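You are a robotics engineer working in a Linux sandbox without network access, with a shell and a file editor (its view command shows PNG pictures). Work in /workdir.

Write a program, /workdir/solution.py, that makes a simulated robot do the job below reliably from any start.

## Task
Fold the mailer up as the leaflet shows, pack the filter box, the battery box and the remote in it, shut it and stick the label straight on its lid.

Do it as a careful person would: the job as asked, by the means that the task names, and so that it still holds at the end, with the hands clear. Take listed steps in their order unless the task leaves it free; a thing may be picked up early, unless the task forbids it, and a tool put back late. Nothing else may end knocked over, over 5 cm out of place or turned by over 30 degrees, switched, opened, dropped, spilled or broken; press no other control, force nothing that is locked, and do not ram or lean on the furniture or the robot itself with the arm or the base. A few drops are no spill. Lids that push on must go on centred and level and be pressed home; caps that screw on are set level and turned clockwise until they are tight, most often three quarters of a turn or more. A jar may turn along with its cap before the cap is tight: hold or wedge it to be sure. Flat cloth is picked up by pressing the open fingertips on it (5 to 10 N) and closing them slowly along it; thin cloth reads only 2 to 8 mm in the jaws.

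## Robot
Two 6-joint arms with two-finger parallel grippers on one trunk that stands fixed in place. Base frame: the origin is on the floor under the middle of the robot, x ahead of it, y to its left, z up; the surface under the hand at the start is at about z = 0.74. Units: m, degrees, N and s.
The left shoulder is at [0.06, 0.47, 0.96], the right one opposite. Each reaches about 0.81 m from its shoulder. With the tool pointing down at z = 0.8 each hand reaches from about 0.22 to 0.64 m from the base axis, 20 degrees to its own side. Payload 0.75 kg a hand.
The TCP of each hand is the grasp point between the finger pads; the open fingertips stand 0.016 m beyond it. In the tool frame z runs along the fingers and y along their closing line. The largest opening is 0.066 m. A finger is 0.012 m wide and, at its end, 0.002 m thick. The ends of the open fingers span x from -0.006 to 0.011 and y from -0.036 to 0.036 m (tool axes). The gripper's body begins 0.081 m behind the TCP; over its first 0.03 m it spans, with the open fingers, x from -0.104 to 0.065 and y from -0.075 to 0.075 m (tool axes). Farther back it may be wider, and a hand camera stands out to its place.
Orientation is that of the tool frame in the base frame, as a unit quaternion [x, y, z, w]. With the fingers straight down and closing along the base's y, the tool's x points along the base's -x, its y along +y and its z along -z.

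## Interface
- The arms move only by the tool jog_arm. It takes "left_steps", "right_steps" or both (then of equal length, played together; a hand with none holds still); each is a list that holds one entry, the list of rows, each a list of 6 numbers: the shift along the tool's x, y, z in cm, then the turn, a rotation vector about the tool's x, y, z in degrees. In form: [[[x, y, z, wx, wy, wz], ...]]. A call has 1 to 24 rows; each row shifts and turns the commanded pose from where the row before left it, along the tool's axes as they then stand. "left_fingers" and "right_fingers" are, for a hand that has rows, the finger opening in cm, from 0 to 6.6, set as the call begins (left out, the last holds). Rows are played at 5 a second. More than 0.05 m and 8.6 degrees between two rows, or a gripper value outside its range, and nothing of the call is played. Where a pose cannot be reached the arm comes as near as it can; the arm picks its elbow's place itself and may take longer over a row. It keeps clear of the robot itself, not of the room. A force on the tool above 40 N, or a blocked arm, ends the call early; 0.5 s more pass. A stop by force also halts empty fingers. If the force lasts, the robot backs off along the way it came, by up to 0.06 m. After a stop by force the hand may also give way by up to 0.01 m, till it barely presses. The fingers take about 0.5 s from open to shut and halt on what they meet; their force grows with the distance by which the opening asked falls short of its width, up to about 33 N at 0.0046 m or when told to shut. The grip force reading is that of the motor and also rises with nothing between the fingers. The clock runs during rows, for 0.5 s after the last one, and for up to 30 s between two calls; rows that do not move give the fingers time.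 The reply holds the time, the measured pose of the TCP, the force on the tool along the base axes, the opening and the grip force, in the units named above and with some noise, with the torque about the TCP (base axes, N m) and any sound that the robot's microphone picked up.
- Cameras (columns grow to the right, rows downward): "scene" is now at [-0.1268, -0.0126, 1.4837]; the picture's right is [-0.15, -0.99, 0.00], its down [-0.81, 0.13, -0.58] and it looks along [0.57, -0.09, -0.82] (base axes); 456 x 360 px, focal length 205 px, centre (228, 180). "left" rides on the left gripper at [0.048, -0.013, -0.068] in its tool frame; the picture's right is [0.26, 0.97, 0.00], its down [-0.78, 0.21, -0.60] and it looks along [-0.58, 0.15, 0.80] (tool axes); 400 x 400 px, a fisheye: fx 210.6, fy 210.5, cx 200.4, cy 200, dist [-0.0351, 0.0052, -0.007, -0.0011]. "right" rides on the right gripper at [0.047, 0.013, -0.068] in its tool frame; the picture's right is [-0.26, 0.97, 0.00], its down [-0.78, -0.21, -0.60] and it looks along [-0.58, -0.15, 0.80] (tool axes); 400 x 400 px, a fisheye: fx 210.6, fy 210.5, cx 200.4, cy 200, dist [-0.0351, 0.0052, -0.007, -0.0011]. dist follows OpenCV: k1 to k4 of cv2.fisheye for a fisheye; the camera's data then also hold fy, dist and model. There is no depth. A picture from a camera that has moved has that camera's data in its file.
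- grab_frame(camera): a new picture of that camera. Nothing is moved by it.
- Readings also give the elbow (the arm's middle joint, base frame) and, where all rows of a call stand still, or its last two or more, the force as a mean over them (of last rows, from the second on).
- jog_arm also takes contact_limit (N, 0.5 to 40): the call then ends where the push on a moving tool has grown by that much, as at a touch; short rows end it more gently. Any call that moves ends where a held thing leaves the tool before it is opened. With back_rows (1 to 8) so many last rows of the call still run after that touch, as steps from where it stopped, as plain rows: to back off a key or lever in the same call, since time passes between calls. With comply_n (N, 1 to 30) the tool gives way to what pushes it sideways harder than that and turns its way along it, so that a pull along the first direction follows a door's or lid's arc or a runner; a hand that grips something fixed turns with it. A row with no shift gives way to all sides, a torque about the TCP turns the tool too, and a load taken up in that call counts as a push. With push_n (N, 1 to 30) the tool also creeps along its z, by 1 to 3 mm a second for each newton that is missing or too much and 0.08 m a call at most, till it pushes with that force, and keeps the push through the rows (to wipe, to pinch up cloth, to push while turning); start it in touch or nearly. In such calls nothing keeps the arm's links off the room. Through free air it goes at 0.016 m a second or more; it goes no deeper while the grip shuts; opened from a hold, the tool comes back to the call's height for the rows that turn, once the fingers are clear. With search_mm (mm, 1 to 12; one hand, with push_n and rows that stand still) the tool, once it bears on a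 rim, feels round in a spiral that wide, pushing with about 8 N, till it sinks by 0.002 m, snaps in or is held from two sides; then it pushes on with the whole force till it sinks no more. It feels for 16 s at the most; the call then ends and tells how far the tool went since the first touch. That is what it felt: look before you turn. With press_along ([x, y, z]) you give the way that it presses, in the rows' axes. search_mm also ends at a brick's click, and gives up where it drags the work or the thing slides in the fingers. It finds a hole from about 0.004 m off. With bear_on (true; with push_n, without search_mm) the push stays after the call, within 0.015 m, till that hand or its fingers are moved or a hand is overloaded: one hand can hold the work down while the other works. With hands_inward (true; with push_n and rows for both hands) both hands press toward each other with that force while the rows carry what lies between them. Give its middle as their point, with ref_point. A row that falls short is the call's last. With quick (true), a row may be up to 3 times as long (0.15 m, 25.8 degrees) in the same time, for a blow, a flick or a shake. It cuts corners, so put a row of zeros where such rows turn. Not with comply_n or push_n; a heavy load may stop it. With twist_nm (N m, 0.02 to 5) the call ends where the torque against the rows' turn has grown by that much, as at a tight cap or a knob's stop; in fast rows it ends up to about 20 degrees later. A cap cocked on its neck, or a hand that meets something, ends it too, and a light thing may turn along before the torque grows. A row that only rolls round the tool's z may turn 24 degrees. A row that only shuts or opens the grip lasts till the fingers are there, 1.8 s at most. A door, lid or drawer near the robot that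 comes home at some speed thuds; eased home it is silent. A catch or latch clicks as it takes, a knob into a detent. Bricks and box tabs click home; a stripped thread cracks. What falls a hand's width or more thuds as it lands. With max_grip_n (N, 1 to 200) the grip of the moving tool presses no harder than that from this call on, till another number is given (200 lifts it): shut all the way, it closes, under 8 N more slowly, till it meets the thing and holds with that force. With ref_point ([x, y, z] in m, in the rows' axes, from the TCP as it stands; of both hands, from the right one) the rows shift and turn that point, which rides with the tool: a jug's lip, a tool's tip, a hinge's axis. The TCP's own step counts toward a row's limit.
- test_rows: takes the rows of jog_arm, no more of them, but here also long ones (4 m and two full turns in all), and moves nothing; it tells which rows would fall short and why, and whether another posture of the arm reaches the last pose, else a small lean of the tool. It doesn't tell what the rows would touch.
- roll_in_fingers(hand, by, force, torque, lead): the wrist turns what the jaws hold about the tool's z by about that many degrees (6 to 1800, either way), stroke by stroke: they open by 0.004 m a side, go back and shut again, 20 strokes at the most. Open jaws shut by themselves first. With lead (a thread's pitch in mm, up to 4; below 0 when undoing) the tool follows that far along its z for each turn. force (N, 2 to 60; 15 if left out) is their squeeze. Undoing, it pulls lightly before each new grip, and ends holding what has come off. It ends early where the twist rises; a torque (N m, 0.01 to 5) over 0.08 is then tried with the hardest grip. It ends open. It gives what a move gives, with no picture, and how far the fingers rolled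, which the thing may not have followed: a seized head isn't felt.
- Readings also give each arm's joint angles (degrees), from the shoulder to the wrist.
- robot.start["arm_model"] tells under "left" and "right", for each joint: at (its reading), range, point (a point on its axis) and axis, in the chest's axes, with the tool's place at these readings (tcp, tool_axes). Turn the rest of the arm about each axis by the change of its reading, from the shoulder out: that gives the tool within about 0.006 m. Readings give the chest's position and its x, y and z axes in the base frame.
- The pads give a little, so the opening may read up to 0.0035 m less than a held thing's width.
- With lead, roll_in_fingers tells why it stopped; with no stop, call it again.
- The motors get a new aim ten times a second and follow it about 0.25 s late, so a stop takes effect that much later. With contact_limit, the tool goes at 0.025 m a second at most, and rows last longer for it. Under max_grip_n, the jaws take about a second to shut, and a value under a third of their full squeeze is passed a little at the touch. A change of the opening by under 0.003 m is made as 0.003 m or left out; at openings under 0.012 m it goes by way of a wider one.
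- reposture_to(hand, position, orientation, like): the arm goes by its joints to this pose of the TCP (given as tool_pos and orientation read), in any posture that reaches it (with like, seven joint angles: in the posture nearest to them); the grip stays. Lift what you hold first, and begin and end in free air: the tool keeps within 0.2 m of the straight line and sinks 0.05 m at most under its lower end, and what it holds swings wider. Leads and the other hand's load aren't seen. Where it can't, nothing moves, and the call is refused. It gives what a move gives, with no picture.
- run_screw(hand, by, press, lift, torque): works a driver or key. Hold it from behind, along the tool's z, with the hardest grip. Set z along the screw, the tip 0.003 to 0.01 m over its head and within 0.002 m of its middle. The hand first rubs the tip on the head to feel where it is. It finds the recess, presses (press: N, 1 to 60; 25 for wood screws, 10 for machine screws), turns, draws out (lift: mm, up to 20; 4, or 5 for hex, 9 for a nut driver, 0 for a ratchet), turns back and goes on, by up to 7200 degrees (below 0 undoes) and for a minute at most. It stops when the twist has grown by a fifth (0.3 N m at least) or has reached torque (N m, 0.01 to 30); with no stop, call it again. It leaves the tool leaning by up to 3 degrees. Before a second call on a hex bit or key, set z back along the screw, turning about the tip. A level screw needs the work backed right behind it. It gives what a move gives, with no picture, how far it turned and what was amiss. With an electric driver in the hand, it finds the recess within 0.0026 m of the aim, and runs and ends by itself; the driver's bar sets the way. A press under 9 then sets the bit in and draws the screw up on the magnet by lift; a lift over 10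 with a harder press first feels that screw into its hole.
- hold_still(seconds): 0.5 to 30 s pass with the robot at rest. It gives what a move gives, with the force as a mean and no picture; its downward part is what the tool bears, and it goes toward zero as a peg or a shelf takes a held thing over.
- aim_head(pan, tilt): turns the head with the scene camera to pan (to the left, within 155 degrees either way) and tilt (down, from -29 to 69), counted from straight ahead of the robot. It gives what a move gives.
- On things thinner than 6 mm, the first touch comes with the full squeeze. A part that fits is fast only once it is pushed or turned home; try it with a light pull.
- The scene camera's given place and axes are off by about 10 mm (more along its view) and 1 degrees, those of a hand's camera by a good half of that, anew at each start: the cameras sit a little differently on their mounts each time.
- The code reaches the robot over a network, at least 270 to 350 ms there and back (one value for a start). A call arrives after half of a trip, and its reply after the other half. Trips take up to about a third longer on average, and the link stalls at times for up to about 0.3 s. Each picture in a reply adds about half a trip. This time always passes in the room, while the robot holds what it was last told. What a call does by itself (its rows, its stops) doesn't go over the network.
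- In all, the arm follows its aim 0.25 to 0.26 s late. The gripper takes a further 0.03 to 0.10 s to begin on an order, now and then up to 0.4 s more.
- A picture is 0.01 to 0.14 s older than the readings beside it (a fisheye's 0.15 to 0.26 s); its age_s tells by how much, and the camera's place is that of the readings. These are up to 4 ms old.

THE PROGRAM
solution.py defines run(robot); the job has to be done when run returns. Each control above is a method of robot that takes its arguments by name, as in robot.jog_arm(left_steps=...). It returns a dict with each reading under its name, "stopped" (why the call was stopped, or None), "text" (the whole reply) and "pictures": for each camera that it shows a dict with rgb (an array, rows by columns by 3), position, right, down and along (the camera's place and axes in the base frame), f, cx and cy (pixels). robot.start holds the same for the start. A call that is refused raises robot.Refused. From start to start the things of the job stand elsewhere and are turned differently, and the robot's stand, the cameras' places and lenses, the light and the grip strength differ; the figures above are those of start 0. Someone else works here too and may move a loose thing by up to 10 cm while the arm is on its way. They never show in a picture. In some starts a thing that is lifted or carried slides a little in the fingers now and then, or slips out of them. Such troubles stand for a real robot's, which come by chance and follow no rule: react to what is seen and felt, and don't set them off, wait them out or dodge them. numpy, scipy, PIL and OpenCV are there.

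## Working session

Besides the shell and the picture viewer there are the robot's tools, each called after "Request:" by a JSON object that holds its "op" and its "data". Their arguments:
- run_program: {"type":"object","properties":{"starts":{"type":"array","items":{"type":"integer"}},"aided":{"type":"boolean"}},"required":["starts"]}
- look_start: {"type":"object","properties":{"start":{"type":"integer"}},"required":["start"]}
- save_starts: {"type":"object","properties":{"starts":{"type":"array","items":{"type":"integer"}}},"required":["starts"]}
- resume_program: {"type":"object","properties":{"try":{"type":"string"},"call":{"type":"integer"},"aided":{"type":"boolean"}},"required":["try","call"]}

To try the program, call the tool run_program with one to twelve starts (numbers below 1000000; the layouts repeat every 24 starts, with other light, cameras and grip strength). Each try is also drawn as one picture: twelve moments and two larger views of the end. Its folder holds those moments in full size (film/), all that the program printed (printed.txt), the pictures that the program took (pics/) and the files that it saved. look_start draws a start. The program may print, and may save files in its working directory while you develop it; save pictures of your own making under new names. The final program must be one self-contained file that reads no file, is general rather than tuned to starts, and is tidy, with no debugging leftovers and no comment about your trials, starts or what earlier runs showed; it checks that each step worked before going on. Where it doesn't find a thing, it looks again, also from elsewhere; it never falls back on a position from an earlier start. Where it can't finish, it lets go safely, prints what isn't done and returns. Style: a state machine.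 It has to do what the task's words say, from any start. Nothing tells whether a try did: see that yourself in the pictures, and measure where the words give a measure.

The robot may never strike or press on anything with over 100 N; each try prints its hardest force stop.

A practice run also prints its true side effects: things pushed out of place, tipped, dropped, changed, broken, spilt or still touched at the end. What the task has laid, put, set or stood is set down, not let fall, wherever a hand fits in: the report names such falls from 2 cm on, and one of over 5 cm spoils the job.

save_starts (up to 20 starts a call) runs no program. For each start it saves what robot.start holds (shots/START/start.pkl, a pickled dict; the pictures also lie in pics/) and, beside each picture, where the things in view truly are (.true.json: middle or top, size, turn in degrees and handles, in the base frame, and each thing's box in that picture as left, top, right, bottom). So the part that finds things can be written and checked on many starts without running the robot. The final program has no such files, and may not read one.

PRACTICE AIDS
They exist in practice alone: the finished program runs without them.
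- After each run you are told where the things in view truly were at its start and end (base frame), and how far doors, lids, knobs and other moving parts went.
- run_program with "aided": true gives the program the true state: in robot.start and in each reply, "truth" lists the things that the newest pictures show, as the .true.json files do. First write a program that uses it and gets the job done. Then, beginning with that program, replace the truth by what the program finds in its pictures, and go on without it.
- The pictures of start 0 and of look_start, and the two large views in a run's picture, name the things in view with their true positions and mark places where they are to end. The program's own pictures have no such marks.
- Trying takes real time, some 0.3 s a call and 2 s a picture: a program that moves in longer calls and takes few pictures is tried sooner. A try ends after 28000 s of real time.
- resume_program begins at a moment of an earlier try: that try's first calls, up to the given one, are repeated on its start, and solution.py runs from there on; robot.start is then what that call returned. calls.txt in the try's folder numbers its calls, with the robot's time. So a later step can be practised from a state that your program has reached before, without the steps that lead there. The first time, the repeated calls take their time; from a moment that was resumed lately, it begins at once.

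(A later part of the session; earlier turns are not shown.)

View /workdir/viz/ends_084.png

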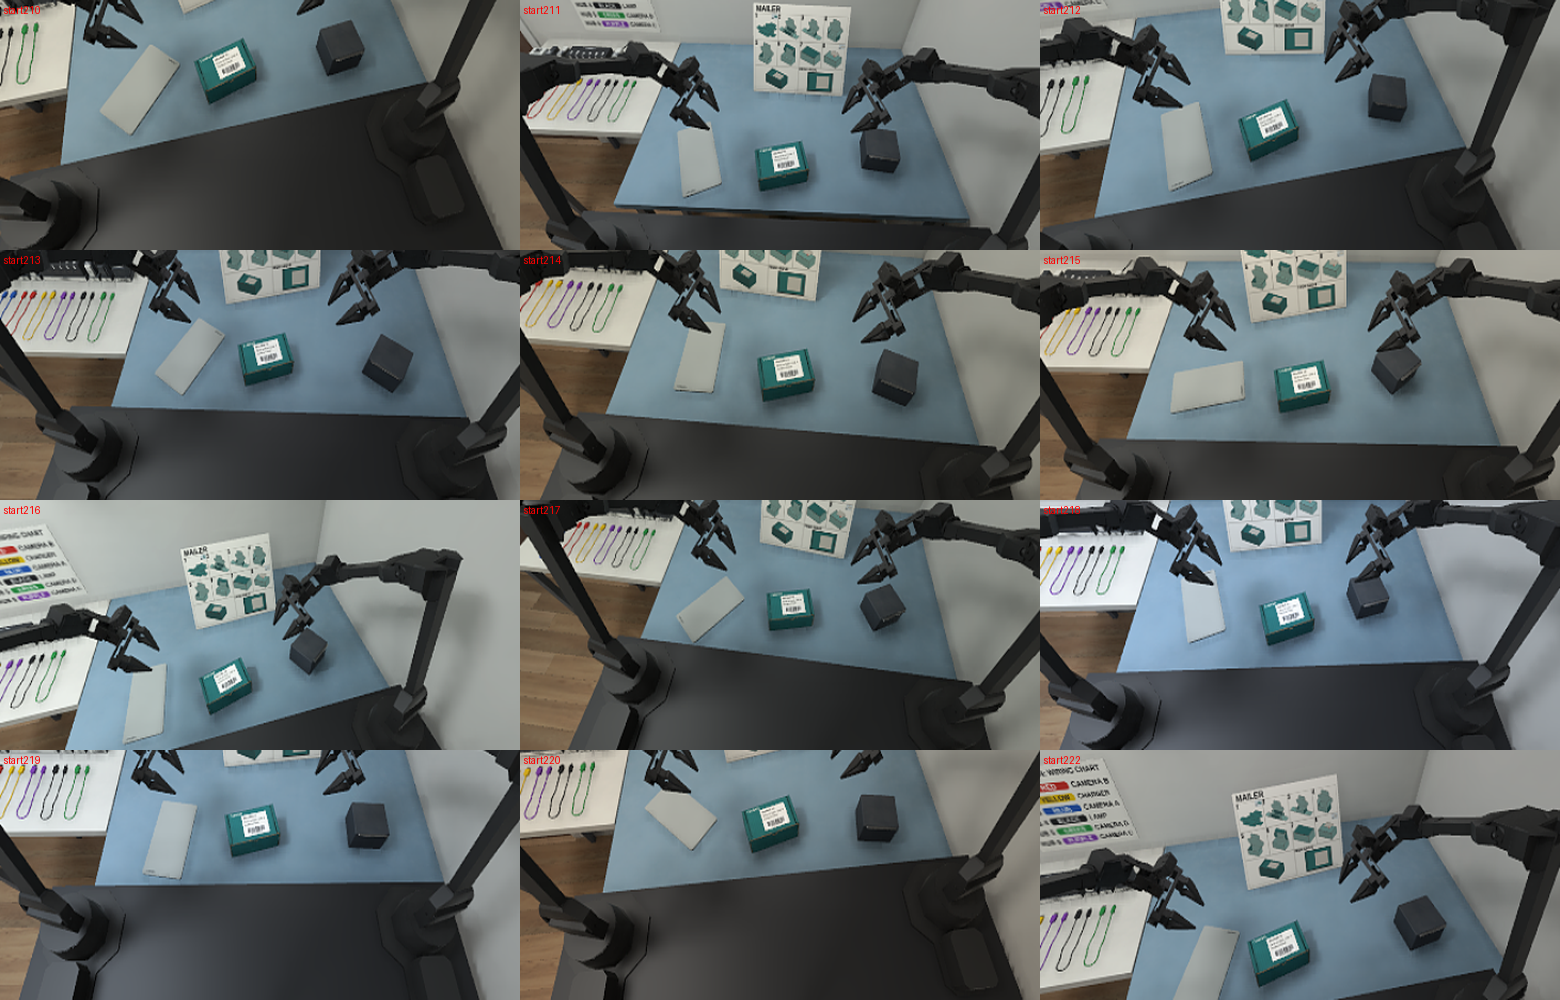

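Request:
{"op": "run_program", "data": {"starts": [317,319,320,321,322,323,324,325,326,327,328,329]}}

```text
start 317: the program ran to its end; ended at 1421 s after 650 calls; force stops 0; side effects: none; picture: runs/085_start317/film.png
truly, at the start (base frame, m): mailer middle [0.349, -0.001, 0.742], turned -90.0 degrees; filter box middle [0.467, 0.324, 0.756], turned -74.0 degrees; mailer inside top [0.353, -0.001, 0.743], turned -90.0 degrees; battery box middle [0.544, 0.345, 0.757], turned -68.0 degrees; remote middle [0.393, 0.303, 0.757], turned -81.0 degrees; label middle [0.306, -0.354, 0.815], turned -90.0 degrees; order board middle [0.462, 0.322, 0.744], turned -75.0 degrees; mailer left inner wall middle [0.349, 0.188, 0.741], turned to -0.0 degrees (shut 90.0, open 0.0); mailer left wall top middle [0.349, 0.154, 0.742], turned to -0.0 degrees (shut 90.0, open 0.0); mailer right front ear middle [0.267, -0.108, 0.742], turned to -0.0 degrees (shut 90.0, open 0.0); mailer front wall middle [0.266, 0.0, 0.742], turned to -0.0 degrees (shut 90.0, open 0.0); mailer right outer wall middle [0.348, -0.121, 0.742], turned to -0.0 degrees (shut 90.0, open 0.0); mailer left outer wall middle [0.349, 0.119, 0.742], turned to 0.0 degrees (shut 90.0, open 0.0); mailer right wall top middle [0.348, -0.156, 0.742], turned to -0.0 degrees (shut 90.0, open 0.0); mailer right inner wall middle [0.348, -0.19, 0.742], turned to -0.0 degrees (shut 90.0, open 0.0); mailer left back ear middle [0.431, 0.106, 0.741], turned to 0.0 degrees (shut 90.0, open 0.0)
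truly, at the end (base frame, m): label middle [0.367, 0.001, 0.804], turned -77.0 degrees; mailer right wall top middle [0.387, -0.07, 0.804], turned to 94.0 degrees (shut 90.0, open 0.0); mailer left wall top middle [0.344, 0.095, 0.804], turned to 94.5 degrees (shut 90.0, open 0.0); mailer right outer wall middle [0.388, -0.073, 0.773], turned to 89.6 degrees (shut 90.0, open 0.0); mailer right inner wall middle [0.386, -0.066, 0.773], turned to 85.3 degrees (shut 90.0, open 0.0); label feeder middle [0.355, -0.353, 0.777], turned -91.0 degrees; mailer left outer wall middle [0.343, 0.098, 0.773], turned to 89.6 degrees (shut 90.0, open 0.0); mailer left inner wall middle [0.345, 0.091, 0.773], turned to 84.8 degrees (shut 90.0, open 0.0); order board middle [0.469, 0.325, 0.744], turned -74.0 degrees; mailer lid middle [0.366, 0.012, 0.802], turned to 91.5 degrees (shut 90.0, open 0.0); mailer back wall middle [0.415, 0.025, 0.773], turned to 91.1 degrees (shut 90.0, open 0.0); mailer front wall middle [0.315, -0.001, 0.773], turned to 89.3 degrees (shut 90.0, open 0.0); mailer leaflet middle [0.779, 0.034, 0.873], turned -98.0 degrees
truly, parts that move: mailer left inner wall turns from 90 (shut) to 0 (open) degrees: -0 at the start, -0.1 to 104.7 on the way, 84.8 at the end; mailer left wall top turns from 90 (shut) to 0 (open) degrees: -0 at the start, -0.1 to 94.7 on the way, 94.5 at the end; mailer right front ear turns from 90 (shut) to 0 (open) degrees: -0 at the start, -7.3 to 172 on the way, 89.8 at the end; mailer front wall turns from 90 (shut) to 0 (open) degrees: -0 at the start, -0 to 138.4 on the way, 89.3 at the end; mailer right outer wall turns from 90 (shut) to 0 (open) degrees: -0 at the start, -0 to 90.7 on the way, 89.6 at the end; mailer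 left outer wall turns from 90 (shut) to 0 (open) degrees: 0 at the start, 0 to 90.7 on the way, 89.6 at the end; mailer right wall top turns from 90 (shut) to 0 (open) degrees: -0 at the start, -0 to 99 on the way, 94 at the end; mailer right inner wall turns from 90 (shut) to 0 (open) degrees: -0 at the start, -0 to 110.6 on the way, 85.3 at the end
The mailer is folded, packed, shut and labelled.

start 319: the program ran to its end; ended at 1482 s after 679 calls; force stops 0; side effects: none; picture: runs/085_start319/film.png
truly, at the start (base frame, m): mailer middle [0.32, -0.005, 0.741], turned -62.0 degrees; filter box middle [0.412, 0.323, 0.756], turned -81.0 degrees; mailer inside top [0.324, -0.003, 0.743], turned -62.0 degrees; battery box middle [0.491, 0.335, 0.756], turned -74.0 degrees; remote middle [0.336, 0.311, 0.756], turned -87.0 degrees; label middle [0.373, -0.392, 0.815], turned -91.0 degrees; order board middle [0.407, 0.322, 0.744], turned -81.0 degrees; mailer right outer wall middle [0.376, -0.111, 0.741], turned to -0.0 degrees (shut 90.0, open 0.0); mailer right front ear middle [0.298, -0.138, 0.741], turned to -0.0 degrees (shut 90.0, open 0.0); mailer right wall top middle [0.392, -0.142, 0.741], turned to -0.0 degrees (shut 90.0, open 0.0); mailer left lid wing middle [0.419, 0.16, 0.741], turned to 0.0 degrees (shut 90.0, open 0.0); mailer front wall middle [0.247, -0.043, 0.741], turned to 0.0 degrees (shut 90.0, open 0.0); mailer right back ear middle [0.443, -0.062, 0.741], turned to 0.0 degrees (shut 90.0, open 0.0); mailer right inner wall middle [0.408, -0.172, 0.741], turned to -0.0 degrees (shut 90.0, open 0.0); mailer left back ear middle [0.342, 0.128, 0.741], turned to 0.0 degrees (shut 90.0, open 0.0); mailer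 back wall middle [0.394, 0.034, 0.741], turned to -0.0 degrees (shut 90.0, open 0.0)
truly, at the end (base frame, m): label middle [0.365, -0.014, 0.804], turned -77.0 degrees; mailer right wall top middle [0.384, -0.084, 0.804], turned to 94.6 degrees (shut 90.0, open 0.0); mailer left wall top middle [0.345, 0.082, 0.805], turned to 89.1 degrees (shut 90.0, open 0.0); mailer right outer wall middle [0.385, -0.087, 0.773], turned to 89.6 degrees (shut 90.0, open 0.0); mailer right inner wall middle [0.383, -0.08, 0.773], turned to 84.7 degrees (shut 90.0, open 0.0); order board middle [0.407, 0.322, 0.744], turned -81.0 degrees; mailer left outer wall middle [0.344, 0.085, 0.773], turned to 89.6 degrees (shut 90.0, open 0.0); mailer left inner wall middle [0.345, 0.078, 0.774], turned to 90.2 degrees (shut 90.0, open 0.0); label feeder middle [0.421, -0.392, 0.777], turned -91.0 degrees; mailer lid middle [0.365, -0.001, 0.802], turned to 91.5 degrees (shut 90.0, open 0.0); mailer back wall middle [0.414, 0.011, 0.773], turned to 91.1 degrees (shut 90.0, open 0.0); mailer front wall middle [0.314, -0.013, 0.773], turned to 89.3 degrees (shut 90.0, open 0.0); mailer leaflet middle [0.771, -0.109, 0.873], turned -85.0 degrees
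truly, parts that move: mailer right outer wall turns from 90 (shut) to 0 (open) degrees: -0 at the start, -0 to 89.9 on the way, 89.6 at the end; mailer right front ear turns from 90 (shut) to 0 (open) degrees: -0 at the start, -9.7 to 172 on the way, 89.7 at the end; mailer right wall top turns from 90 (shut) to 0 (open) degrees: -0 at the start, -0 to 98.2 on the way, 94.6 at the end; mailer left lid wing turns from 90 (shut) to 0 (open) degrees: 0 at the start, 0 to 161.6 on the way, 92.7 at the end; mailer front wall turns from 90 (shut) to 0 (open) degrees: 0 at the start, 0 to 139.6 on the way, 89.3 at the end; mailer right back ear turns from 90 (shut) to 0 (open) degrees: 0 at the start, -1.2 to 172 on the way, 89.8 at the end; mailer right inner wall turns from 90 (shut) to 0 (open) degrees: -0 at the start, -0 to 99.4 on the way, 84.7 at the end; mailer left back ear turns from 90 (shut) to 0 (open) degrees: 0 at the start, -23.9 to 172 on the way, 89.5 at the end
The mailer is folded, packed, shut and labelled.

start 320: the program ran to its end; ended at 1481 s after 716 calls; force stops 0; side effects: none; picture: runs/085_start320/film.png
truly, at the start (base frame, m): mailer middle [0.35, -0.162, 0.741], turned -64.0 degrees; filter box middle [0.411, 0.182, 0.756], turned -105.0 degrees; mailer inside top [0.354, -0.16, 0.743], turned -64.0 degrees; battery box middle [0.488, 0.16, 0.756], turned -98.0 degrees; remote middle [0.337, 0.202, 0.756], turned -111.0 degrees; label middle [0.322, -0.477, 0.815], turned -81.0 degrees; mailer right outer wall middle [0.403, -0.27, 0.741], turned to -0.0 degrees (shut 90.0, open 0.0); mailer right front ear middle [0.324, -0.295, 0.741], turned to -0.0 degrees (shut 90.0, open 0.0); mailer front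 wall middle [0.276, -0.199, 0.741], turned to 0.0 degrees (shut 90.0, open 0.0); mailer right wall top middle [0.418, -0.301, 0.741], turned to -0.0 degrees (shut 90.0, open 0.0); order board middle [0.406, 0.183, 0.744], turned -105.0 degrees; mailer right back ear middle [0.471, -0.223, 0.741], turned to 0.0 degrees (shut 90.0, open 0.0); mailer right inner wall middle [0.433, -0.332, 0.741], turned to -0.0 degrees (shut 90.0, open 0.0); mailer back wall middle [0.425, -0.126, 0.741], turned to -0.0 degrees (shut 90.0, open 0.0); mailer left inner wall middle [0.268, 0.007, 0.741], turned to -0.0 degrees (shut 90.0, open 0.0); mailer left wall top middle [0.282, -0.023, 0.741], turned to -0.0 degrees (shut 90.0, open 0.0)
truly, at the end (base frame, m): label middle [0.374, -0.036, 0.804], turned -76.0 degrees; mailer right wall top middle [0.392, -0.105, 0.804], turned to 94.2 degrees (shut 90.0, open 0.0); order board middle [0.406, 0.182, 0.744], turned -105.0 degrees; mailer left wall top middle [0.353, 0.06, 0.804], turned to 94.7 degrees (shut 90.0, open 0.0); mailer right outer wall middle [0.393, -0.109, 0.773], turned to 89.6 degrees (shut 90.0, open 0.0); mailer right inner wall middle [0.392, -0.102, 0.773], turned to 85.1 degrees (shut 90.0, open 0.0); mailer left outer wall middle [0.352, 0.064, 0.773], turned to 89.6 degrees (shut 90.0, open 0.0); mailer left inner wall middle [0.354, 0.057, 0.773], turned to 84.6 degrees (shut 90.0, open 0.0); mailer lid middle [0.373, -0.022, 0.802], turned to 91.5 degrees (shut 90.0, open 0.0); mailer back wall middle [0.422, -0.011, 0.773], turned to 91.1 degrees (shut 90.0, open 0.0); label feeder middle [0.37, -0.47, 0.777], turned -81.0 degrees; mailer front wall middle [0.322, -0.034, 0.773], turned to 89.2 degrees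 (shut 90.0, open 0.0)
truly, parts that move: mailer right outer wall turns from 90 (shut) to 0 (open) degrees: -0 at the start, -0 to 90.4 on the way, 89.6 at the end; mailer right front ear turns from 90 (shut) to 0 (open) degrees: -0 at the start, -17.8 to 172 on the way, 89.5 at the end; mailer front wall turns from 90 (shut) to 0 (open) degrees: 0 at the start, 0 to 142.9 on the way, 89.2 at the end; mailer right wall top turns from 90 (shut) to 0 (open) degrees: -0 at the start, -0 to 98.3 on the way, 94.2 at the end; mailer right back ear turns from 90 (shut) to 0 (open) degrees: 0 at the start, -1.1 to 172 on the way, 89.5 at the end; mailer right inner wall turns from 90 (shut) to 0 (open) degrees: -0 at the start, -0.1 to 110.3 on the way, 85.1 at the end; mailer back wall turns from 90 (shut) to 0 (open) degrees: -0 at the start, -0 to 135 on the way, 91.1 at the end; mailer left inner wall turns from 90 (shut) to 0 (open) degrees: -0 at the start, -0 to 102 on the way, 84.6 at the end
The mailer is folded, packed, shut and labelled.

start 321: the program ran to its end; ended at 1557 s after 745 calls; force stops 0; side effects: none; picture: runs/085_start321/film.png
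truly, at the start (base frame, m): mailer middle [0.297, -0.018, 0.741], turned -125.0 degrees; filter box middle [0.359, 0.268, 0.756], turned 88.0 degrees; mailer inside top [0.301, -0.02, 0.743], turned -125.0 degrees; battery box middle [0.279, 0.272, 0.756], turned 94.0 degrees; remote middle [0.436, 0.264, 0.756], turned 81.0 degrees; label middle [0.328, -0.378, 0.815], turned -72.0 degrees; mailer back wall middle [0.366, -0.066, 0.741], turned to -0.0 degrees (shut 90.0, open 0.0); order board middle [0.364, 0.268, 0.744], turned 87.0 degrees; mailer lid middle [0.432, -0.112, 0.741], turned to -0.0 degrees (shut 90.0, open 0.0); mailer right back ear middle [0.303, -0.153, 0.741], turned to 0.0 degrees (shut 90.0, open 0.0); mailer left inner wall middle [0.406, 0.137, 0.741], turned to -0.0 degrees (shut 90.0, open 0.0); mailer left back ear middle [0.426, 0.023, 0.741], turned to 0.0 degrees (shut 90.0, open 0.0); mailer left wall top middle [0.386, 0.109, 0.741], turned to -0.0 degrees (shut 90.0, open 0.0); mailer left front ear middle [0.292, 0.117, 0.741], turned to -0.0 degrees (shut 90.0, open 0.0); mailer right outer wall middle [0.229, -0.116, 0.741], turned to -0.0 degrees (shut 90.0, open 0.0); mailer right lid wing middle [0.375, -0.194, 0.741], turned to 0.0 degrees (shut 90.0, open 0.0)
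truly, at the end (base frame, m): label middle [0.377, -0.002, 0.804], turned -77.0 degrees; mailer right wall top middle [0.394, -0.069, 0.804], turned to 94.6 degrees (shut 90.0, open 0.0); order board middle [0.364, 0.267, 0.744], turned 87.0 degrees; mailer left wall top middle [0.352, 0.096, 0.804], turned to 94.6 degrees (shut 90.0, open 0.0); mailer right outer wall middle [0.395, -0.072, 0.773], turned to 89.6 degrees (shut 90.0, open 0.0); mailer right inner wall middle [0.393, -0.065, 0.773], turned to 84.7 degrees (shut 90.0, open 0.0); label feeder middle [0.375, -0.362, 0.777], turned -73.0 degrees; mailer left outer wall middle [0.351, 0.1, 0.773], turned to 89.6 degrees (shut 90.0, open 0.0); mailer left inner wall middle [0.353, 0.093, 0.773], turned to 84.7 degrees (shut 90.0, open 0.0); mailer lid middle [0.373, 0.014, 0.802], turned to 91.5 degrees (shut 90.0, open 0.0); mailer back wall middle [0.422, 0.026, 0.773], turned to 91.1 degrees (shut 90.0, open 0.0); mailer front wall middle [0.323, 0.001, 0.773], turned to 89.3 degrees (shut 90.0, open 0.0); mailer leaflet middle [0.763, -0.081, 0.873], turned -90.0 degrees
truly, parts that move: mailer back wall turns from 90 (shut) to 0 (open) degrees: -0 at the start, -0 to 139.5 on the way, 91.1 at the end; mailer lid turns from 90 (shut) to 0 (open) degrees: -0 at the start, -0.6 to 91.5 on the way, 91.5 at the end; mailer right back ear turns from 90 (shut) to 0 (open) degrees: 0 at the start, -1.3 to 172 on the way, 89.5 at the end; mailer left inner wall turns from 90 (shut) to 0 (open) degrees: -0 at the start, -0 to 110 on the way, 84.7 at the end; mailer left back ear turns from 90 (shut) to 0 (open) degrees: 0 at the start, -23.1 to 172 on the way, 89.5 at the end; mailer left wall top turns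 from 90 (shut) to 0 (open) degrees: -0 at the start, -0 to 94.7 on the way, 94.6 at the end; mailer left front ear turns from 90 (shut) to 0 (open) degrees: -0 at the start, -25.6 to 172 on the way, 89.5 at the end; mailer right outer wall turns from 90 (shut) to 0 (open) degrees: -0 at the start, -0 to 90.7 on the way, 89.6 at the end
The mailer is folded, packed, shut and labelled.

start 322: the program ran to its end; ended at 1426 s after 658 calls; force stops 0; side effects: none; picture: runs/085_start322/film.png
truly, at the start (base frame, m): mailer middle [0.349, -0.006, 0.741], turned -100.0 degrees; filter box middle [0.429, 0.337, 0.756], turned -110.0 degrees; mailer inside top [0.353, -0.006, 0.743], turned -100.0 degrees; battery box middle [0.504, 0.309, 0.756], turned -103.0 degrees; remote middle [0.357, 0.364, 0.756], turned -116.0 degrees; label middle [0.375, -0.331, 0.815], turned -122.0 degrees; mailer left inner wall middle [0.382, 0.18, 0.741], turned to -0.0 degrees (shut 90.0, open 0.0); mailer left wall top middle [0.376, 0.147, 0.741], turned to -0.0 degrees (shut 90.0, open 0.0); mailer front wall middle [0.268, 0.009, 0.741], turned to 0.0 degrees (shut 90.0, open 0.0); order board middle [0.424, 0.339, 0.744], turned -110.0 degrees; mailer left outer wall middle [0.37, 0.112, 0.741], turned to -0.0 degrees (shut 90.0, open 0.0); mailer right front ear middle [0.25, -0.097, 0.741], turned to -0.0 degrees (shut 90.0, open 0.0); mailer left front ear middle [0.288, 0.115, 0.741], turned to -0.0 degrees (shut 90.0, open 0.0); mailer right outer wall middle [0.328, -0.124, 0.741], turned to -0.0 degrees (shut 90.0, open 0.0); mailer right wall top middle [0.322, -0.158, 0.741], turned to -0.0 degrees (shut 90.0, open 0.0); mailer left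 back ear middle [0.448, 0.086, 0.741], turned to 0.0 degrees (shut 90.0, open 0.0)
truly, at the end (base frame, m): label middle [0.364, -0.002, 0.804], turned -76.0 degrees; mailer right wall top middle [0.383, -0.071, 0.804], turned to 94.5 degrees (shut 90.0, open 0.0); mailer left wall top middle [0.341, 0.094, 0.804], turned to 94.7 degrees (shut 90.0, open 0.0); mailer right outer wall middle [0.384, -0.074, 0.773], turned to 89.6 degrees (shut 90.0, open 0.0); mailer right inner wall middle [0.382, -0.067, 0.773], turned to 84.8 degrees (shut 90.0, open 0.0); label feeder middle [0.416, -0.357, 0.777], turned -123.0 degrees; order board middle [0.424, 0.339, 0.744], turned -110.0 degrees; mailer left outer wall middle [0.34, 0.097, 0.773], turned to 89.6 degrees (shut 90.0, open 0.0); mailer left inner wall middle [0.341, 0.09, 0.773], turned to 84.6 degrees (shut 90.0, open 0.0); mailer lid middle [0.362, 0.012, 0.802], turned to 91.5 degrees (shut 90.0, open 0.0); mailer back wall middle [0.411, 0.024, 0.773], turned to 91.1 degrees (shut 90.0, open 0.0); mailer front wall middle [0.311, -0.001, 0.773], turned to 89.2 degrees (shut 90.0, open 0.0); mailer leaflet middle [0.771, -0.05, 0.873], turned -89.0 degrees
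truly, parts that move: mailer left inner wall turns from 90 (shut) to 0 (open) degrees: -0 at the start, -0 to 110.1 on the way, 84.6 at the end; mailer left wall top turns from 90 (shut) to 0 (open) degrees: -0 at the start, -0 to 94.8 on the way, 94.7 at the end; mailer front wall turns from 90 (shut) to 0 (open) degrees: 0 at the start, 0 to 140 on the way, 89.2 at the end; mailer left outer wall turns from 90 (shut) to 0 (open) degrees: -0 at the start, -0 to 90.7 on the way, 89.6 at the end; mailer right front ear turns from 90 (shut) to 0 (open) degrees: -0 at the start, -10.6 to 172 on the way, 89.8 at the end; mailer left front ear turns from 90 (shut) to 0 (open) degrees: -0 at the start, -27.7 to 172 on the way, 89.4 at the end; mailer right outer wall turns from 90 (shut) to 0 (open) degrees: -0 at the start, -0 to 90.7 on the way, 89.6 at the end; mailer right wall top turns from 90 (shut) to 0 (open) degrees: -0 at the start, -0 to 98.9 on the way, 94.5 at the end
The mailer is folded, packed, shut and labelled.

start 323: the program ran to its end; ended at 1430 s after 681 calls; force stops 0; side effects: none; picture: runs/085_start323/film.png
truly, at the start (base frame, m): mailer middle [0.331, -0.056, 0.741], turned -89.0 degrees; filter box middle [0.424, 0.338, 0.756], turned 163.0 degrees; mailer inside top [0.335, -0.056, 0.743], turned -89.0 degrees; battery box middle [0.401, 0.262, 0.756], turned 170.0 degrees; remote middle [0.447, 0.412, 0.756], turned 157.0 degrees; label middle [0.311, -0.388, 0.815], turned -56.0 degrees; mailer back wall middle [0.414, -0.054, 0.741], turned to -0.0 degrees (shut 90.0, open 0.0); mailer right outer wall middle [0.334, -0.176, 0.741], turned to -0.0 degrees (shut 90.0, open 0.0); mailer front wall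 middle [0.248, -0.058, 0.741], turned to 0.0 degrees (shut 90.0, open 0.0); mailer right back ear middle [0.415, -0.162, 0.741], turned to 0.0 degrees (shut 90.0, open 0.0); mailer right front ear middle [0.252, -0.165, 0.741], turned to -0.0 degrees (shut 90.0, open 0.0); mailer right wall top middle [0.334, -0.211, 0.741], turned to -0.0 degrees (shut 90.0, open 0.0); mailer left outer wall middle [0.328, 0.064, 0.741], turned to -0.0 degrees (shut 90.0, open 0.0); mailer left back ear middle [0.41, 0.053, 0.741], turned to 0.0 degrees (shut 90.0, open 0.0); mailer lid middle [0.495, -0.052, 0.741], turned to -0.0 degrees (shut 90.0, open 0.0); mailer right inner wall middle [0.335, -0.245, 0.741], turned to -0.0 degrees (shut 90.0, open 0.0)
truly, at the end (base frame, m): label middle [0.372, -0.01, 0.804], turned -78.0 degrees; mailer right wall top middle [0.388, -0.082, 0.804], turned to 94.2 degrees (shut 90.0, open 0.0); mailer left wall top middle [0.35, 0.084, 0.804], turned to 92.2 degrees (shut 90.0, open 0.0); mailer right outer wall middle [0.389, -0.085, 0.773], turned to 89.6 degrees (shut 90.0, open 0.0); mailer right inner wall middle [0.387, -0.078, 0.773], turned to 85.2 degrees (shut 90.0, open 0.0); label feeder middle [0.352, -0.36, 0.777], turned -57.0 degrees; order board middle [0.426, 0.343, 0.744], turned 163.0 degrees; mailer left outer wall middle [0.349, 0.087, 0.773], turned to 89.6 degrees (shut 90.0, open 0.0); mailer left inner wall middle [0.35, 0.08, 0.774], turned to 87.2 degrees (shut 90.0, open 0.0); mailer lid middle [0.369, 0.001, 0.802], turned to 91.5 degrees (shut 90.0, open 0.0); mailer front wall middle [0.318, -0.011, 0.773], turned to 89.2 degrees (shut 90.0, open 0.0); mailer back wall middle [0.419, 0.013, 0.773], turned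 to 91.1 degrees (shut 90.0, open 0.0); mailer leaflet middle [0.757, 0.075, 0.873], turned -89.0 degrees
truly, parts that move: mailer back wall turns from 90 (shut) to 0 (open) degrees: -0 at the start, -0 to 139.5 on the way, 91.1 at the end; mailer right outer wall turns from 90 (shut) to 0 (open) degrees: -0 at the start, -0 to 90.7 on the way, 89.6 at the end; mailer front wall turns from 90 (shut) to 0 (open) degrees: 0 at the start, 0 to 141.7 on the way, 89.2 at the end; mailer right back ear turns from 90 (shut) to 0 (open) degrees: 0 at the start, -1.3 to 172 on the way, 89.5 at the end; mailer right front ear turns from 90 (shut) to 0 (open) degrees: -0 at the start, -14.1 to 172 on the way, 89.6 at the end; mailer right wall top turns from 90 (shut) to 0 (open) degrees: -0 at the start, -0 to 99 on the way, 94.2 at the end; mailer left outer wall turns from 90 (shut) to 0 (open) degrees: -0 at the start, -0 to 90.7 on the way, 89.6 at the end; mailer left back ear turns from 90 (shut) to 0 (open) degrees: 0 at the start, -24.1 to 172 on the way, 89.5 at the end
The mailer is folded, packed, shut and labelled.

start 324: the program ran to its end; ended at 1534 s after 725 calls; force stops 0; side effects: none; picture: runs/085_start324/film.png
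truly, at the start (base frame, m): mailer middle [0.272, -0.048, 0.741], turned -97.0 degrees; filter box middle [0.378, 0.32, 0.756], turned 69.0 degrees; mailer inside top [0.276, -0.048, 0.743], turned -97.0 degrees; battery box middle [0.303, 0.348, 0.756], turned 76.0 degrees; remote middle [0.449, 0.292, 0.756], turned 63.0 degrees; label middle [0.323, -0.321, 0.815], turned -75.0 degrees; order board middle [0.382, 0.318, 0.744], turned 69.0 degrees; mailer back wall middle [0.354, -0.058, 0.741], turned to -0.0 degrees (shut 90.0, open 0.0); mailer front wall middle [0.19, -0.037, 0.741], turned to 0.0 degrees (shut 90.0, open 0.0); mailer left outer wall middle [0.287, 0.071, 0.741], turned to -0.0 degrees (shut 90.0, open 0.0); mailer left back ear middle [0.366, 0.048, 0.741], turned to 0.0 degrees (shut 90.0, open 0.0); mailer right outer wall middle [0.256, -0.167, 0.741], turned to -0.0 degrees (shut 90.0, open 0.0); mailer right back ear middle [0.338, -0.165, 0.741], turned to 0.0 degrees (shut 90.0, open 0.0); mailer left front ear middle [0.205, 0.07, 0.741], turned to -0.0 degrees (shut 90.0, open 0.0); mailer lid middle [0.435, -0.069, 0.741], turned to -0.0 degrees (shut 90.0, open 0.0); mailer left wall top middle [0.292, 0.106, 0.741], turned to -0.0 degrees (shut 90.0, open 0.0)
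truly, at the end (base frame, m): label middle [0.381, -0.014, 0.804], turned -74.0 degrees; label feeder middle [0.371, -0.308, 0.777], turned -76.0 degrees; mailer right wall top middle [0.401, -0.081, 0.805], turned to 86.3 degrees (shut 90.0, open 0.0); mailer left wall top middle [0.358, 0.084, 0.804], turned to 94.7 degrees (shut 90.0, open 0.0); mailer right outer wall middle [0.402, -0.084, 0.773], turned to 89.6 degrees (shut 90.0, open 0.0); order board middle [0.382, 0.318, 0.744], turned 69.0 degrees; mailer right inner wall middle [0.4, -0.078, 0.774], turned to 93.0 degrees (shut 90.0, open 0.0); mailer left outer wall middle [0.357, 0.087, 0.773], turned to 89.6 degrees (shut 90.0, open 0.0); mailer left lid wing middle [0.362, 0.075, 0.779], turned to 93.0 degrees (shut 90.0, open 0.0); mailer left inner wall middle [0.359, 0.08, 0.773], turned to 84.6 degrees (shut 90.0, open 0.0); mailer lid middle [0.38, 0.001, 0.802], turned to 91.5 degrees (shut 90.0, open 0.0); mailer front wall middle [0.329, -0.012, 0.773], turned to 89.2 degrees (shut 90.0, open 0.0); mailer back wall middle [0.429, 0.014, 0.773], turned to 91.2 degrees (shut 90.0, open 0.0); mailer leaflet middle [0.769, -0.043, 0.873], turned -92.0 degrees
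truly, parts that move: mailer back wall turns from 90 (shut) to 0 (open) degrees: -0 at the start, -0 to 139.1 on the way, 91.2 at the end; mailer front wall turns from 90 (shut) to 0 (open) degrees: 0 at the start, 0 to 143 on the way, 89.2 at the end; mailer left outer wall turns from 90 (shut) to 0 (open) degrees: -0 at the start, -0 to 90.7 on the way, 89.6 at the end; mailer left back ear turns from 90 (shut) to 0 (open) degrees: 0 at the start, -24.2 to 172 on the way, 89.5 at the end; mailer right outer wall turns from 90 (shut) to 0 (open) degrees: -0 at the start, -0 to 90.4 on the way, 89.6 at the end; mailer right back ear turns from 90 (shut) to 0 (open) degrees: 0 at the start, -1.3 to 172 on the way, 89.7 at the end; mailer left front ear turns from 90 (shut) to 0 (open) degrees: -0 at the start, -49.5 to 172 on the way, 89.4 at the end; mailer lid turns from 90 (shut) to 0 (open) degrees: -0 at the start, -1.1 to 91.5 on the way, 91.5 at the end
The mailer is folded, packed, shut and labelled.

start 325: the program ran to its end; ended at 1525 s after 719 calls; force stops 0; side effects: none; picture: runs/085_start325/film.png
truly, at the start (base frame, m): mailer middle [0.351, -0.056, 0.741], turned -53.0 degrees; filter box middle [0.434, 0.244, 0.756], turned 97.0 degrees; mailer inside top [0.354, -0.054, 0.743], turned -53.0 degrees; battery box middle [0.355, 0.234, 0.756], turned 104.0 degrees; remote middle [0.511, 0.253, 0.756], turned 91.0 degrees; label middle [0.34, -0.462, 0.815], turned -106.0 degrees; mailer left inner wall middle [0.237, 0.095, 0.741], turned to -0.0 degrees (shut 90.0, open 0.0); mailer left wall top middle [0.258, 0.067, 0.741], turned to -0.0 degrees (shut 90.0, open 0.0); mailer right front ear middle [0.35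, -0.191, 0.741], turned to -0.0 degrees (shut 90.0, open 0.0); mailer front wall middle [0.284, -0.106, 0.741], turned to 0.0 degrees (shut 90.0, open 0.0); mailer left outer wall middle [0.279, 0.04, 0.741], turned to -0.0 degrees (shut 90.0, open 0.0); mailer left back ear middle [0.351, 0.078, 0.741], turned to 0.0 degrees (shut 90.0, open 0.0); mailer right outer wall middle [0.423, -0.153, 0.741], turned to -0.0 degrees (shut 90.0, open 0.0); mailer right wall top middle [0.443, -0.18, 0.741], turned to -0.0 degrees (shut 90.0, open 0.0); mailer left front ear middle [0.221, -0.019, 0.741], turned to -0.0 degrees (shut 90.0, open 0.0); mailer left lid wing middle [0.422, 0.122, 0.741], turned to 0.0 degrees (shut 90.0, open 0.0)
truly, at the end (base frame, m): label middle [0.371, -0.007, 0.804], turned -77.0 degrees; mailer right wall top middle [0.389, -0.072, 0.805], turned to 89.4 degrees (shut 90.0, open 0.0); order board middle [0.439, 0.247, 0.744], turned 96.0 degrees; mailer left wall top middle [0.349, 0.094, 0.804], turned to 94.4 degrees (shut 90.0, open 0.0); mailer right outer wall middle [0.39, -0.075, 0.773], turned to 89.6 degrees (shut 90.0, open 0.0); mailer left outer wall middle [0.348, 0.097, 0.773], turned to 89.6 degrees (shut 90.0, open 0.0); mailer right inner wall middle [0.388, -0.068, 0.774], turned to 89.9 degrees (shut 90.0, open 0.0); mailer left inner wall middle [0.35, 0.09, 0.773], turned to 85.0 degrees (shut 90.0, open 0.0); mailer lid middle [0.369, 0.011, 0.802], turned to 91.5 degrees (shut 90.0, open 0.0); mailer back wall middle [0.419, 0.023, 0.773], turned to 91.1 degrees (shut 90.0, open 0.0); mailer front wall middle [0.319, -0.001, 0.773], turned to 89.2 degrees (shut 90.0, open 0.0); label feeder middle [0.387, -0.475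, 0.777], turned -107.0 degrees; mailer leaflet middle [0.772, -0.144, 0.873], turned -102.0 degrees
truly, parts that move: mailer left inner wall turns from 90 (shut) to 0 (open) degrees: -0 at the start, -0.4 to 110.2 on the way, 85 at the end; mailer left wall top turns from 90 (shut) to 0 (open) degrees: -0 at the start, -0.6 to 95.2 on the way, 94.4 at the end; mailer right front ear turns from 90 (shut) to 0 (open) degrees: -0 at the start, -16.5 to 172 on the way, 89.5 at the end; mailer front wall turns from 90 (shut) to 0 (open) degrees: 0 at the start, 0 to 142.5 on the way, 89.2 at the end; mailer left outer wall turns from 90 (shut) to 0 (open) degrees: -0 at the start, -2 to 90.7 on the way, 89.6 at the end; mailer left back ear turns from 90 (shut) to 0 (open) degrees: 0 at the start, -23.4 to 172 on the way, 89.5 at the end; mailer right outer wall turns from 90 (shut) to 0 (open) degrees: -0 at the start, -0 to 90.5 on the way, 89.6 at the end; mailer right wall top turns from 90 (shut) to 0 (open) degrees: -0 at the start, -0 to 99 on the way, 89.4 at the end
The mailer is folded, packed, shut and labelled.

start 326: the program ran to its end; ended at 1445 s after 655 calls; force stops 0; side effects: none; picture: runs/085_start326/film.png
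truly, at the start (base frame, m): mailer middle [0.35, -0.061, 0.741], turned -71.0 degrees; filter box middle [0.363, 0.312, 0.756], turned -104.0 degrees; mailer inside top [0.354, -0.06, 0.743], turned -71.0 degrees; battery box middle [0.44, 0.292, 0.756], turned -97.0 degrees; remote middle [0.288, 0.331, 0.756], turned -110.0 degrees; label middle [0.325, -0.332, 0.815], turned -107.0 degrees; order board middle [0.358, 0.313, 0.744], turned -104.0 degrees; mailer back wall middle [0.429, -0.035, 0.741], turned to -0.0 degrees (shut 90.0, open 0.0); mailer front wall middle [0.272, -0.087, 0.741], turned to 0.0 degrees (shut 90.0, open 0.0); mailer left outer wall middle [0.312, 0.053, 0.741], turned to -0.0 degrees (shut 90.0, open 0.0); mailer left back ear middle [0.393, 0.067, 0.741], turned to 0.0 degrees (shut 90.0, open 0.0); mailer left front ear middle [0.239, 0.015, 0.741], turned to -0.0 degrees (shut 90.0, open 0.0); mailer right outer wall middle [0.389, -0.175, 0.741], turned to -0.0 degrees (shut 90.0, open 0.0); mailer left wall top middle [0.301, 0.086, 0.741], turned to -0.0 degrees (shut 90.0, open 0.0); mailer right back ear middle [0.462, -0.137, 0.741], turned to 0.0 degrees (shut 90.0, open 0.0); mailer right front ear middle [0.307, -0.189, 0.741], turned to -0.0 degrees (shut 90.0, open 0.0)
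truly, at the end (base frame, m): label middle [0.365, -0.011, 0.804], turned -76.0 degrees; mailer right wall top middle [0.383, -0.078, 0.804], turned to 94.5 degrees (shut 90.0, open 0.0); mailer left wall top middle [0.345, 0.088, 0.804], turned to 94.7 degrees (shut 90.0, open 0.0); label feeder middle [0.371, -0.346, 0.777], turned -107.0 degrees; mailer right outer wall middle [0.384, -0.081, 0.773], turned to 89.6 degrees (shut 90.0, open 0.0); order board middle [0.358, 0.313, 0.744], turned -104.0 degrees; mailer right inner wall middle [0.382, -0.074, 0.773], turned to 84.8 degrees (shut 90.0, open 0.0); mailer left outer wall middle [0.344, 0.091, 0.773], turned to 89.6 degrees (shut 90.0, open 0.0); mailer left lid wing middle [0.348, 0.079, 0.779], turned to 94.5 degrees (shut 90.0, open 0.0); mailer left inner wall middle [0.345, 0.084, 0.773], turned to 84.6 degrees (shut 90.0, open 0.0); mailer lid middle [0.364, 0.005, 0.802], turned to 91.5 degrees (shut 90.0, open 0.0); mailer front wall middle [0.313, -0.007, 0.773], turned to 89.2 degrees (shut 90.0, open 0.0); mailer back wall middle [0.413, 0.017, 0.773], turned to 91.1 degrees (shut 90.0, open 0.0)
truly, parts that move: mailer back wall turns from 90 (shut) to 0 (open) degrees: -0 at the start, -0 to 139.2 on the way, 91.1 at the end; mailer front wall turns from 90 (shut) to 0 (open) degrees: 0 at the start, 0 to 139.3 on the way, 89.2 at the end; mailer left outer wall turns from 90 (shut) to 0 (open) degrees: -0 at the start, -0 to 90.7 on the way, 89.6 at the end; mailer left back ear turns from 90 (shut) to 0 (open) degrees: 0 at the start, -24 to 172 on the way, 89.5 at the end; mailer left front ear turns from 90 (shut) to 0 (open) degrees: -0 at the start, -17.1 to 172 on the way, 89.5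 at the end; mailer right outer wall turns from 90 (shut) to 0 (open) degrees: -0 at the start, -0 to 90.7 on the way, 89.6 at the end; mailer left wall top turns from 90 (shut) to 0 (open) degrees: -0 at the start, -0 to 94.8 on the way, 94.7 at the end; mailer right back ear turns from 90 (shut) to 0 (open) degrees: 0 at the start, -1.2 to 172 on the way, 90 at the end
The mailer is folded, packed, shut and labelled.

start 327: the program ran to its end; ended at 1406 s after 650 calls; force stops 0; side effects: none; picture: runs/085_start327/film.png
truly, at the start (base frame, m): mailer middle [0.343, 0.038, 0.741], turned -122.0 degrees; filter box middle [0.383, 0.348, 0.756], turned -79.0 degrees; mailer inside top [0.347, 0.036, 0.743], turned -122.0 degrees; battery box middle [0.461, 0.363, 0.756], turned -72.0 degrees; remote middle [0.307, 0.333, 0.756], turned -85.0 degrees; label middle [0.318, -0.374, 0.815], turned -81.0 degrees; mailer right outer wall middle [0.279, -0.063, 0.741], turned to -0.0 degrees (shut 90.0, open 0.0); mailer right front ear middle [0.217, -0.009, 0.741], turned to -0.0 degrees (shut 90.0, open 0.0); mailer front wall middle [0.273, 0.082, 0.741], turned to 0.0 degrees (shut 90.0, open 0.0); mailer right wall top middle [0.26, -0.093, 0.741], turned to -0.0 degrees (shut 90.0, open 0.0); mailer right back ear middle [0.355, -0.097, 0.741], turned to 0.0 degrees (shut 90.0, open 0.0); mailer right inner wall middle [0.242, -0.121, 0.741], turned to -0.0 degrees (shut 90.0, open 0.0); mailer back wall middle [0.414, -0.007, 0.741], turned to -0.0 degrees (shut 90.0, open 0.0); order board middle [0.378, 0.347, 0.744], turned -79.0 degrees; mailer left front ear middle [0.332, 0.172, 0.741], turned to -0.0 degrees (shut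 90.0, open 0.0); mailer left outer wall middle [0.408, 0.139, 0.741], turned to -0.0 degrees (shut 90.0, open 0.0)
truly, at the end (base frame, m): label middle [0.368, -0.013, 0.804], turned -74.0 degrees; mailer right wall top middle [0.389, -0.083, 0.804], turned to 92.7 degrees (shut 90.0, open 0.0); mailer left wall top middle [0.347, 0.082, 0.804], turned to 94.7 degrees (shut 90.0, open 0.0); mailer right outer wall middle [0.39, -0.086, 0.773], turned to 89.6 degrees (shut 90.0, open 0.0); mailer right inner wall middle [0.388, -0.079, 0.774], turned to 86.7 degrees (shut 90.0, open 0.0); mailer right lid wing middle [0.387, -0.069, 0.78], turned to 103.2 degrees (shut 90.0, open 0.0); order board middle [0.378, 0.347, 0.744], turned -79.0 degrees; label feeder middle [0.366, -0.366, 0.777], turned -81.0 degrees; mailer left outer wall middle [0.346, 0.085, 0.773], turned to 89.6 degrees (shut 90.0, open 0.0); mailer left lid wing middle [0.351, 0.074, 0.779], turned to 91.9 degrees (shut 90.0, open 0.0); mailer left inner wall middle [0.348, 0.079, 0.773], turned to 84.6 degrees (shut 90.0, open 0.0); mailer lid middle [0.368, 0.0, 0.802], turned to 91.5 degrees (shut 90.0, open 0.0); mailer front wall middle [0.318, -0.013, 0.773], turned to 89.2 degrees (shut 90.0, open 0.0); mailer back wall middle [0.417, 0.012, 0.773], turned to 91.1 degrees (shut 90.0, open 0.0); mailer leaflet middle [0.766, 0.049, 0.873], turned -91.0 degrees
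truly, parts that move: mailer right outer wall turns from 90 (shut) to 0 (open) degrees: -0 at the start, -0 to 90.7 on the way, 89.6 at the end; mailer right front ear turns from 90 (shut) to 0 (open) degrees: -0 at the start, -10.6 to 172 on the way, 89.5 at the end; mailer front wall turns from 90 (shut) to 0 (open) degrees: 0 at the start, 0 to 140 on the way, 89.2 at the end; mailer right wall top turns from 90 (shut) to 0 (open) degrees: -0 at the start, -0 to 98.9 on the way, 92.7 at the end; mailer right back ear turns from 90 (shut) to 0 (open) degrees: 0 at the start, -1.2 to 172 on the way, 89.5 at the end; mailer right inner wall turns from 90 (shut) to 0 (open) degrees: -0 at the start, -0 to 109.6 on the way, 86.7 at the end; mailer back wall turns from 90 (shut) to 0 (open) degrees: -0 at the start, -0 to 138.4 on the way, 91.1 at the end; mailer left front ear turns from 90 (shut) to 0 (open) degrees: -0 at the start, -22 to 172 on the way, 89.5 at the end
The mailer is folded, packed, shut and labelled.

start 328: the program ran to its end; ended at 1424 s after 655 calls; force stops 0; side effects: none; picture: runs/085_start328/film.png
truly, at the start (base frame, m): mailer middle [0.329, 0.024, 0.741], turned -93.0 degrees; filter box middle [0.383, 0.342, 0.756], turned -105.0 degrees; mailer inside top [0.333, 0.024, 0.743], turned -93.0 degrees; battery box middle [0.46, 0.321, 0.756], turned -98.0 degrees; remote middle [0.309, 0.361, 0.756], turned -111.0 degrees; label middle [0.335, -0.388, 0.815], turned -80.0 degrees; order board middle [0.378, 0.343, 0.744], turned -105.0 degrees; mailer left inner wall middle [0.34, 0.212, 0.741], turned to -0.0 degrees (shut 90.0, open 0.0); mailer left wall top middle [0.338, 0.179, 0.741], turned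 to -0.0 degrees (shut 90.0, open 0.0); mailer left back ear middle [0.417, 0.127, 0.741], turned to 0.0 degrees (shut 90.0, open 0.0); mailer front wall middle [0.247, 0.029, 0.741], turned to 0.0 degrees (shut 90.0, open 0.0); mailer left lid wing middle [0.499, 0.114, 0.741], turned to 0.0 degrees (shut 90.0, open 0.0); mailer left outer wall middle [0.336, 0.144, 0.741], turned to -0.0 degrees (shut 90.0, open 0.0); mailer right front ear middle [0.241, -0.078, 0.741], turned to -0.0 degrees (shut 90.0, open 0.0); mailer right outer wall middle [0.322, -0.096, 0.741], turned to -0.0 degrees (shut 90.0, open 0.0); mailer right wall top middle [0.32, -0.131, 0.741], turned to -0.0 degrees (shut 90.0, open 0.0)
truly, at the end (base frame, m): label middle [0.365, -0.013, 0.804], turned -77.0 degrees; mailer right wall top middle [0.383, -0.079, 0.804], turned to 94.5 degrees (shut 90.0, open 0.0); mailer left wall top middle [0.344, 0.087, 0.804], turned to 93.4 degrees (shut 90.0, open 0.0); mailer right outer wall middle [0.384, -0.082, 0.773], turned to 89.6 degrees (shut 90.0, open 0.0); label feeder middle [0.383, -0.38, 0.777], turned -81.0 degrees; mailer right inner wall middle [0.383, -0.075, 0.773], turned to 84.8 degrees (shut 90.0, open 0.0); mailer left outer wall middle [0.343, 0.09, 0.773], turned to 89.6 degrees (shut 90.0, open 0.0); mailer left lid wing middle [0.347, 0.078, 0.779], turned to 92.3 degrees (shut 90.0, open 0.0); mailer left inner wall middle [0.345, 0.083, 0.773], turned to 86.0 degrees (shut 90.0, open 0.0); order board middle [0.378, 0.343, 0.744], turned -105.0 degrees; mailer lid middle [0.364, 0.004, 0.802], turned to 91.5 degrees (shut 90.0, open 0.0); mailer back wall middle [0.413, 0.016, 0.773], turned to 91.1 degrees (shut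 90.0, open 0.0); mailer front wall middle [0.313, -0.008, 0.773], turned to 89.2 degrees (shut 90.0, open 0.0); mailer leaflet middle [0.751, 0.037, 0.873], turned -79.0 degrees
truly, parts that move: mailer left inner wall turns from 90 (shut) to 0 (open) degrees: -0 at the start, -0 to 101.1 on the way, 86 at the end; mailer left wall top turns from 90 (shut) to 0 (open) degrees: -0 at the start, -0 to 97.4 on the way, 93.4 at the end; mailer left back ear turns from 90 (shut) to 0 (open) degrees: 0 at the start, -23.1 to 172 on the way, 89.9 at the end; mailer front wall turns from 90 (shut) to 0 (open) degrees: 0 at the start, 0 to 143.6 on the way, 89.2 at the end; mailer left lid wing turns from 90 (shut) to 0 (open) degrees: 0 at the start, 0 to 157.8 on the way, 92.3 at the end; mailer left outer wall turns from 90 (shut) to 0 (open) degrees: -0 at the start, -0 to 90.7 on the way, 89.6 at the end; mailer right front ear turns from 90 (shut) to 0 (open) degrees: -0 at the start, -19.7 to 172 on the way, 89.5 at the end; mailer right outer wall turns from 90 (shut) to 0 (open) degrees: -0 at the start, -0 to 90.7 on the way, 89.6 at the end
The mailer is folded, packed, shut and labelled.

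start 329: the program ran to its end; ended at 1495 s after 712 calls; force stops 0; side effects: none; picture: runs/085_start329/film.png
truly, at the start (base frame, m): mailer middle [0.328, -0.048, 0.741], turned -72.0 degrees; filter box middle [0.407, 0.234, 0.756], turned -96.0 degrees; mailer inside top [0.332, -0.047, 0.743], turned -72.0 degrees; battery box middle [0.487, 0.225, 0.756], turned -90.0 degrees; remote middle [0.331, 0.243, 0.756], turned -103.0 degrees; label middle [0.379, -0.434, 0.815], turned -94.0 degrees; order board middle [0.402, 0.235, 0.744], turned -97.0 degrees; mailer left back ear middle [0.372, 0.08, 0.741], turned to 0.0 degrees (shut 90.0, open 0.0); mailer left inner wall middle [0.268, 0.131, 0.741], turned to -0.0 degrees (shut 90.0, open 0.0); mailer left lid wing middle [0.452, 0.099, 0.741], turned to 0.0 degrees (shut 90.0, open 0.0); mailer right outer wall middle [0.366, -0.162, 0.741], turned to -0.0 degrees (shut 90.0, open 0.0); mailer left wall top middle [0.279, 0.099, 0.741], turned to -0.0 degrees (shut 90.0, open 0.0); mailer right front ear middle [0.285, -0.176, 0.741], turned to -0.0 degrees (shut 90.0, open 0.0); mailer right wall top middle [0.377, -0.195, 0.741], turned to -0.0 degrees (shut 90.0, open 0.0); mailer front wall middle [0.25, -0.074, 0.741], turned to 0.0 degrees (shut 90.0, open 0.0); mailer left outer wall middle [0.29, 0.066, 0.741], turned to -0.0 degrees (shut 90.0, open 0.0)
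truly, at the end (base frame, m): label middle [0.373, -0.015, 0.804], turned -75.0 degrees; order board middle [0.402, 0.235, 0.744], turned -97.0 degrees; mailer right wall top middle [0.391, -0.082, 0.804], turned to 94.6 degrees (shut 90.0, open 0.0); mailer left wall top middle [0.349, 0.084, 0.805], turned to 89.0 degrees (shut 90.0, open 0.0); mailer right outer wall middle [0.391, -0.085, 0.773], turned to 89.6 degrees (shut 90.0, open 0.0); mailer right inner wall middle [0.39, -0.078, 0.773], turned to 84.7 degrees (shut 90.0, open 0.0); mailer left outer wall middle [0.348, 0.087, 0.773], turned to 89.6 degrees (shut 90.0, open 0.0); mailer left inner wall middle [0.35, 0.08, 0.774], turned to 90.4 degrees (shut 90.0, open 0.0); mailer lid middle [0.37, 0.001, 0.802], turned to 91.5 degrees (shut 90.0, open 0.0); label feeder middle [0.429, -0.437, 0.777], turned -94.0 degrees; mailer back wall middle [0.419, 0.014, 0.773], turned to 91.1 degrees (shut 90.0, open 0.0); mailer front wall middle [0.319, -0.012, 0.773], turned to 89.2 degrees (shut 90.0, open 0.0); mailer leaflet middle [0.776, -0.038, 0.873], turned -88.0 degrees
truly, parts that move: mailer left back ear turns from 90 (shut) to 0 (open) degrees: 0 at the start, -23.9 to 172 on the way, 89.5 at the end; mailer left inner wall turns from 90 (shut) to 0 (open) degrees: -0 at the start, -0 to 110 on the way, 90.4 at the end; mailer left lid wing turns from 90 (shut) to 0 (open) degrees: 0 at the start, 0 to 154.6 on the way, 90.2 at the end; mailer right outer wall turns from 90 (shut) to 0 (open) degrees: -0 at the start, -0 to 90.7 on the way, 89.6 at the end; mailer left wall top turns from 90 (shut) to 0 (open) degrees: -0 at the start, -0 to 94.9 on the way, 89 at the end; mailer right front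 ear turns from 90 (shut) to 0 (open) degrees: -0 at the start, -16.4 to 172 on the way, 89.6 at the end; mailer right wall top turns from 90 (shut) to 0 (open) degrees: -0 at the start, -0 to 99.1 on the way, 94.6 at the end; mailer front wall turns from 90 (shut) to 0 (open) degrees: 0 at the start, 0 to 142.5 on the way, 89.2 at the end
The mailer is folded, packed, shut and labelled.
```

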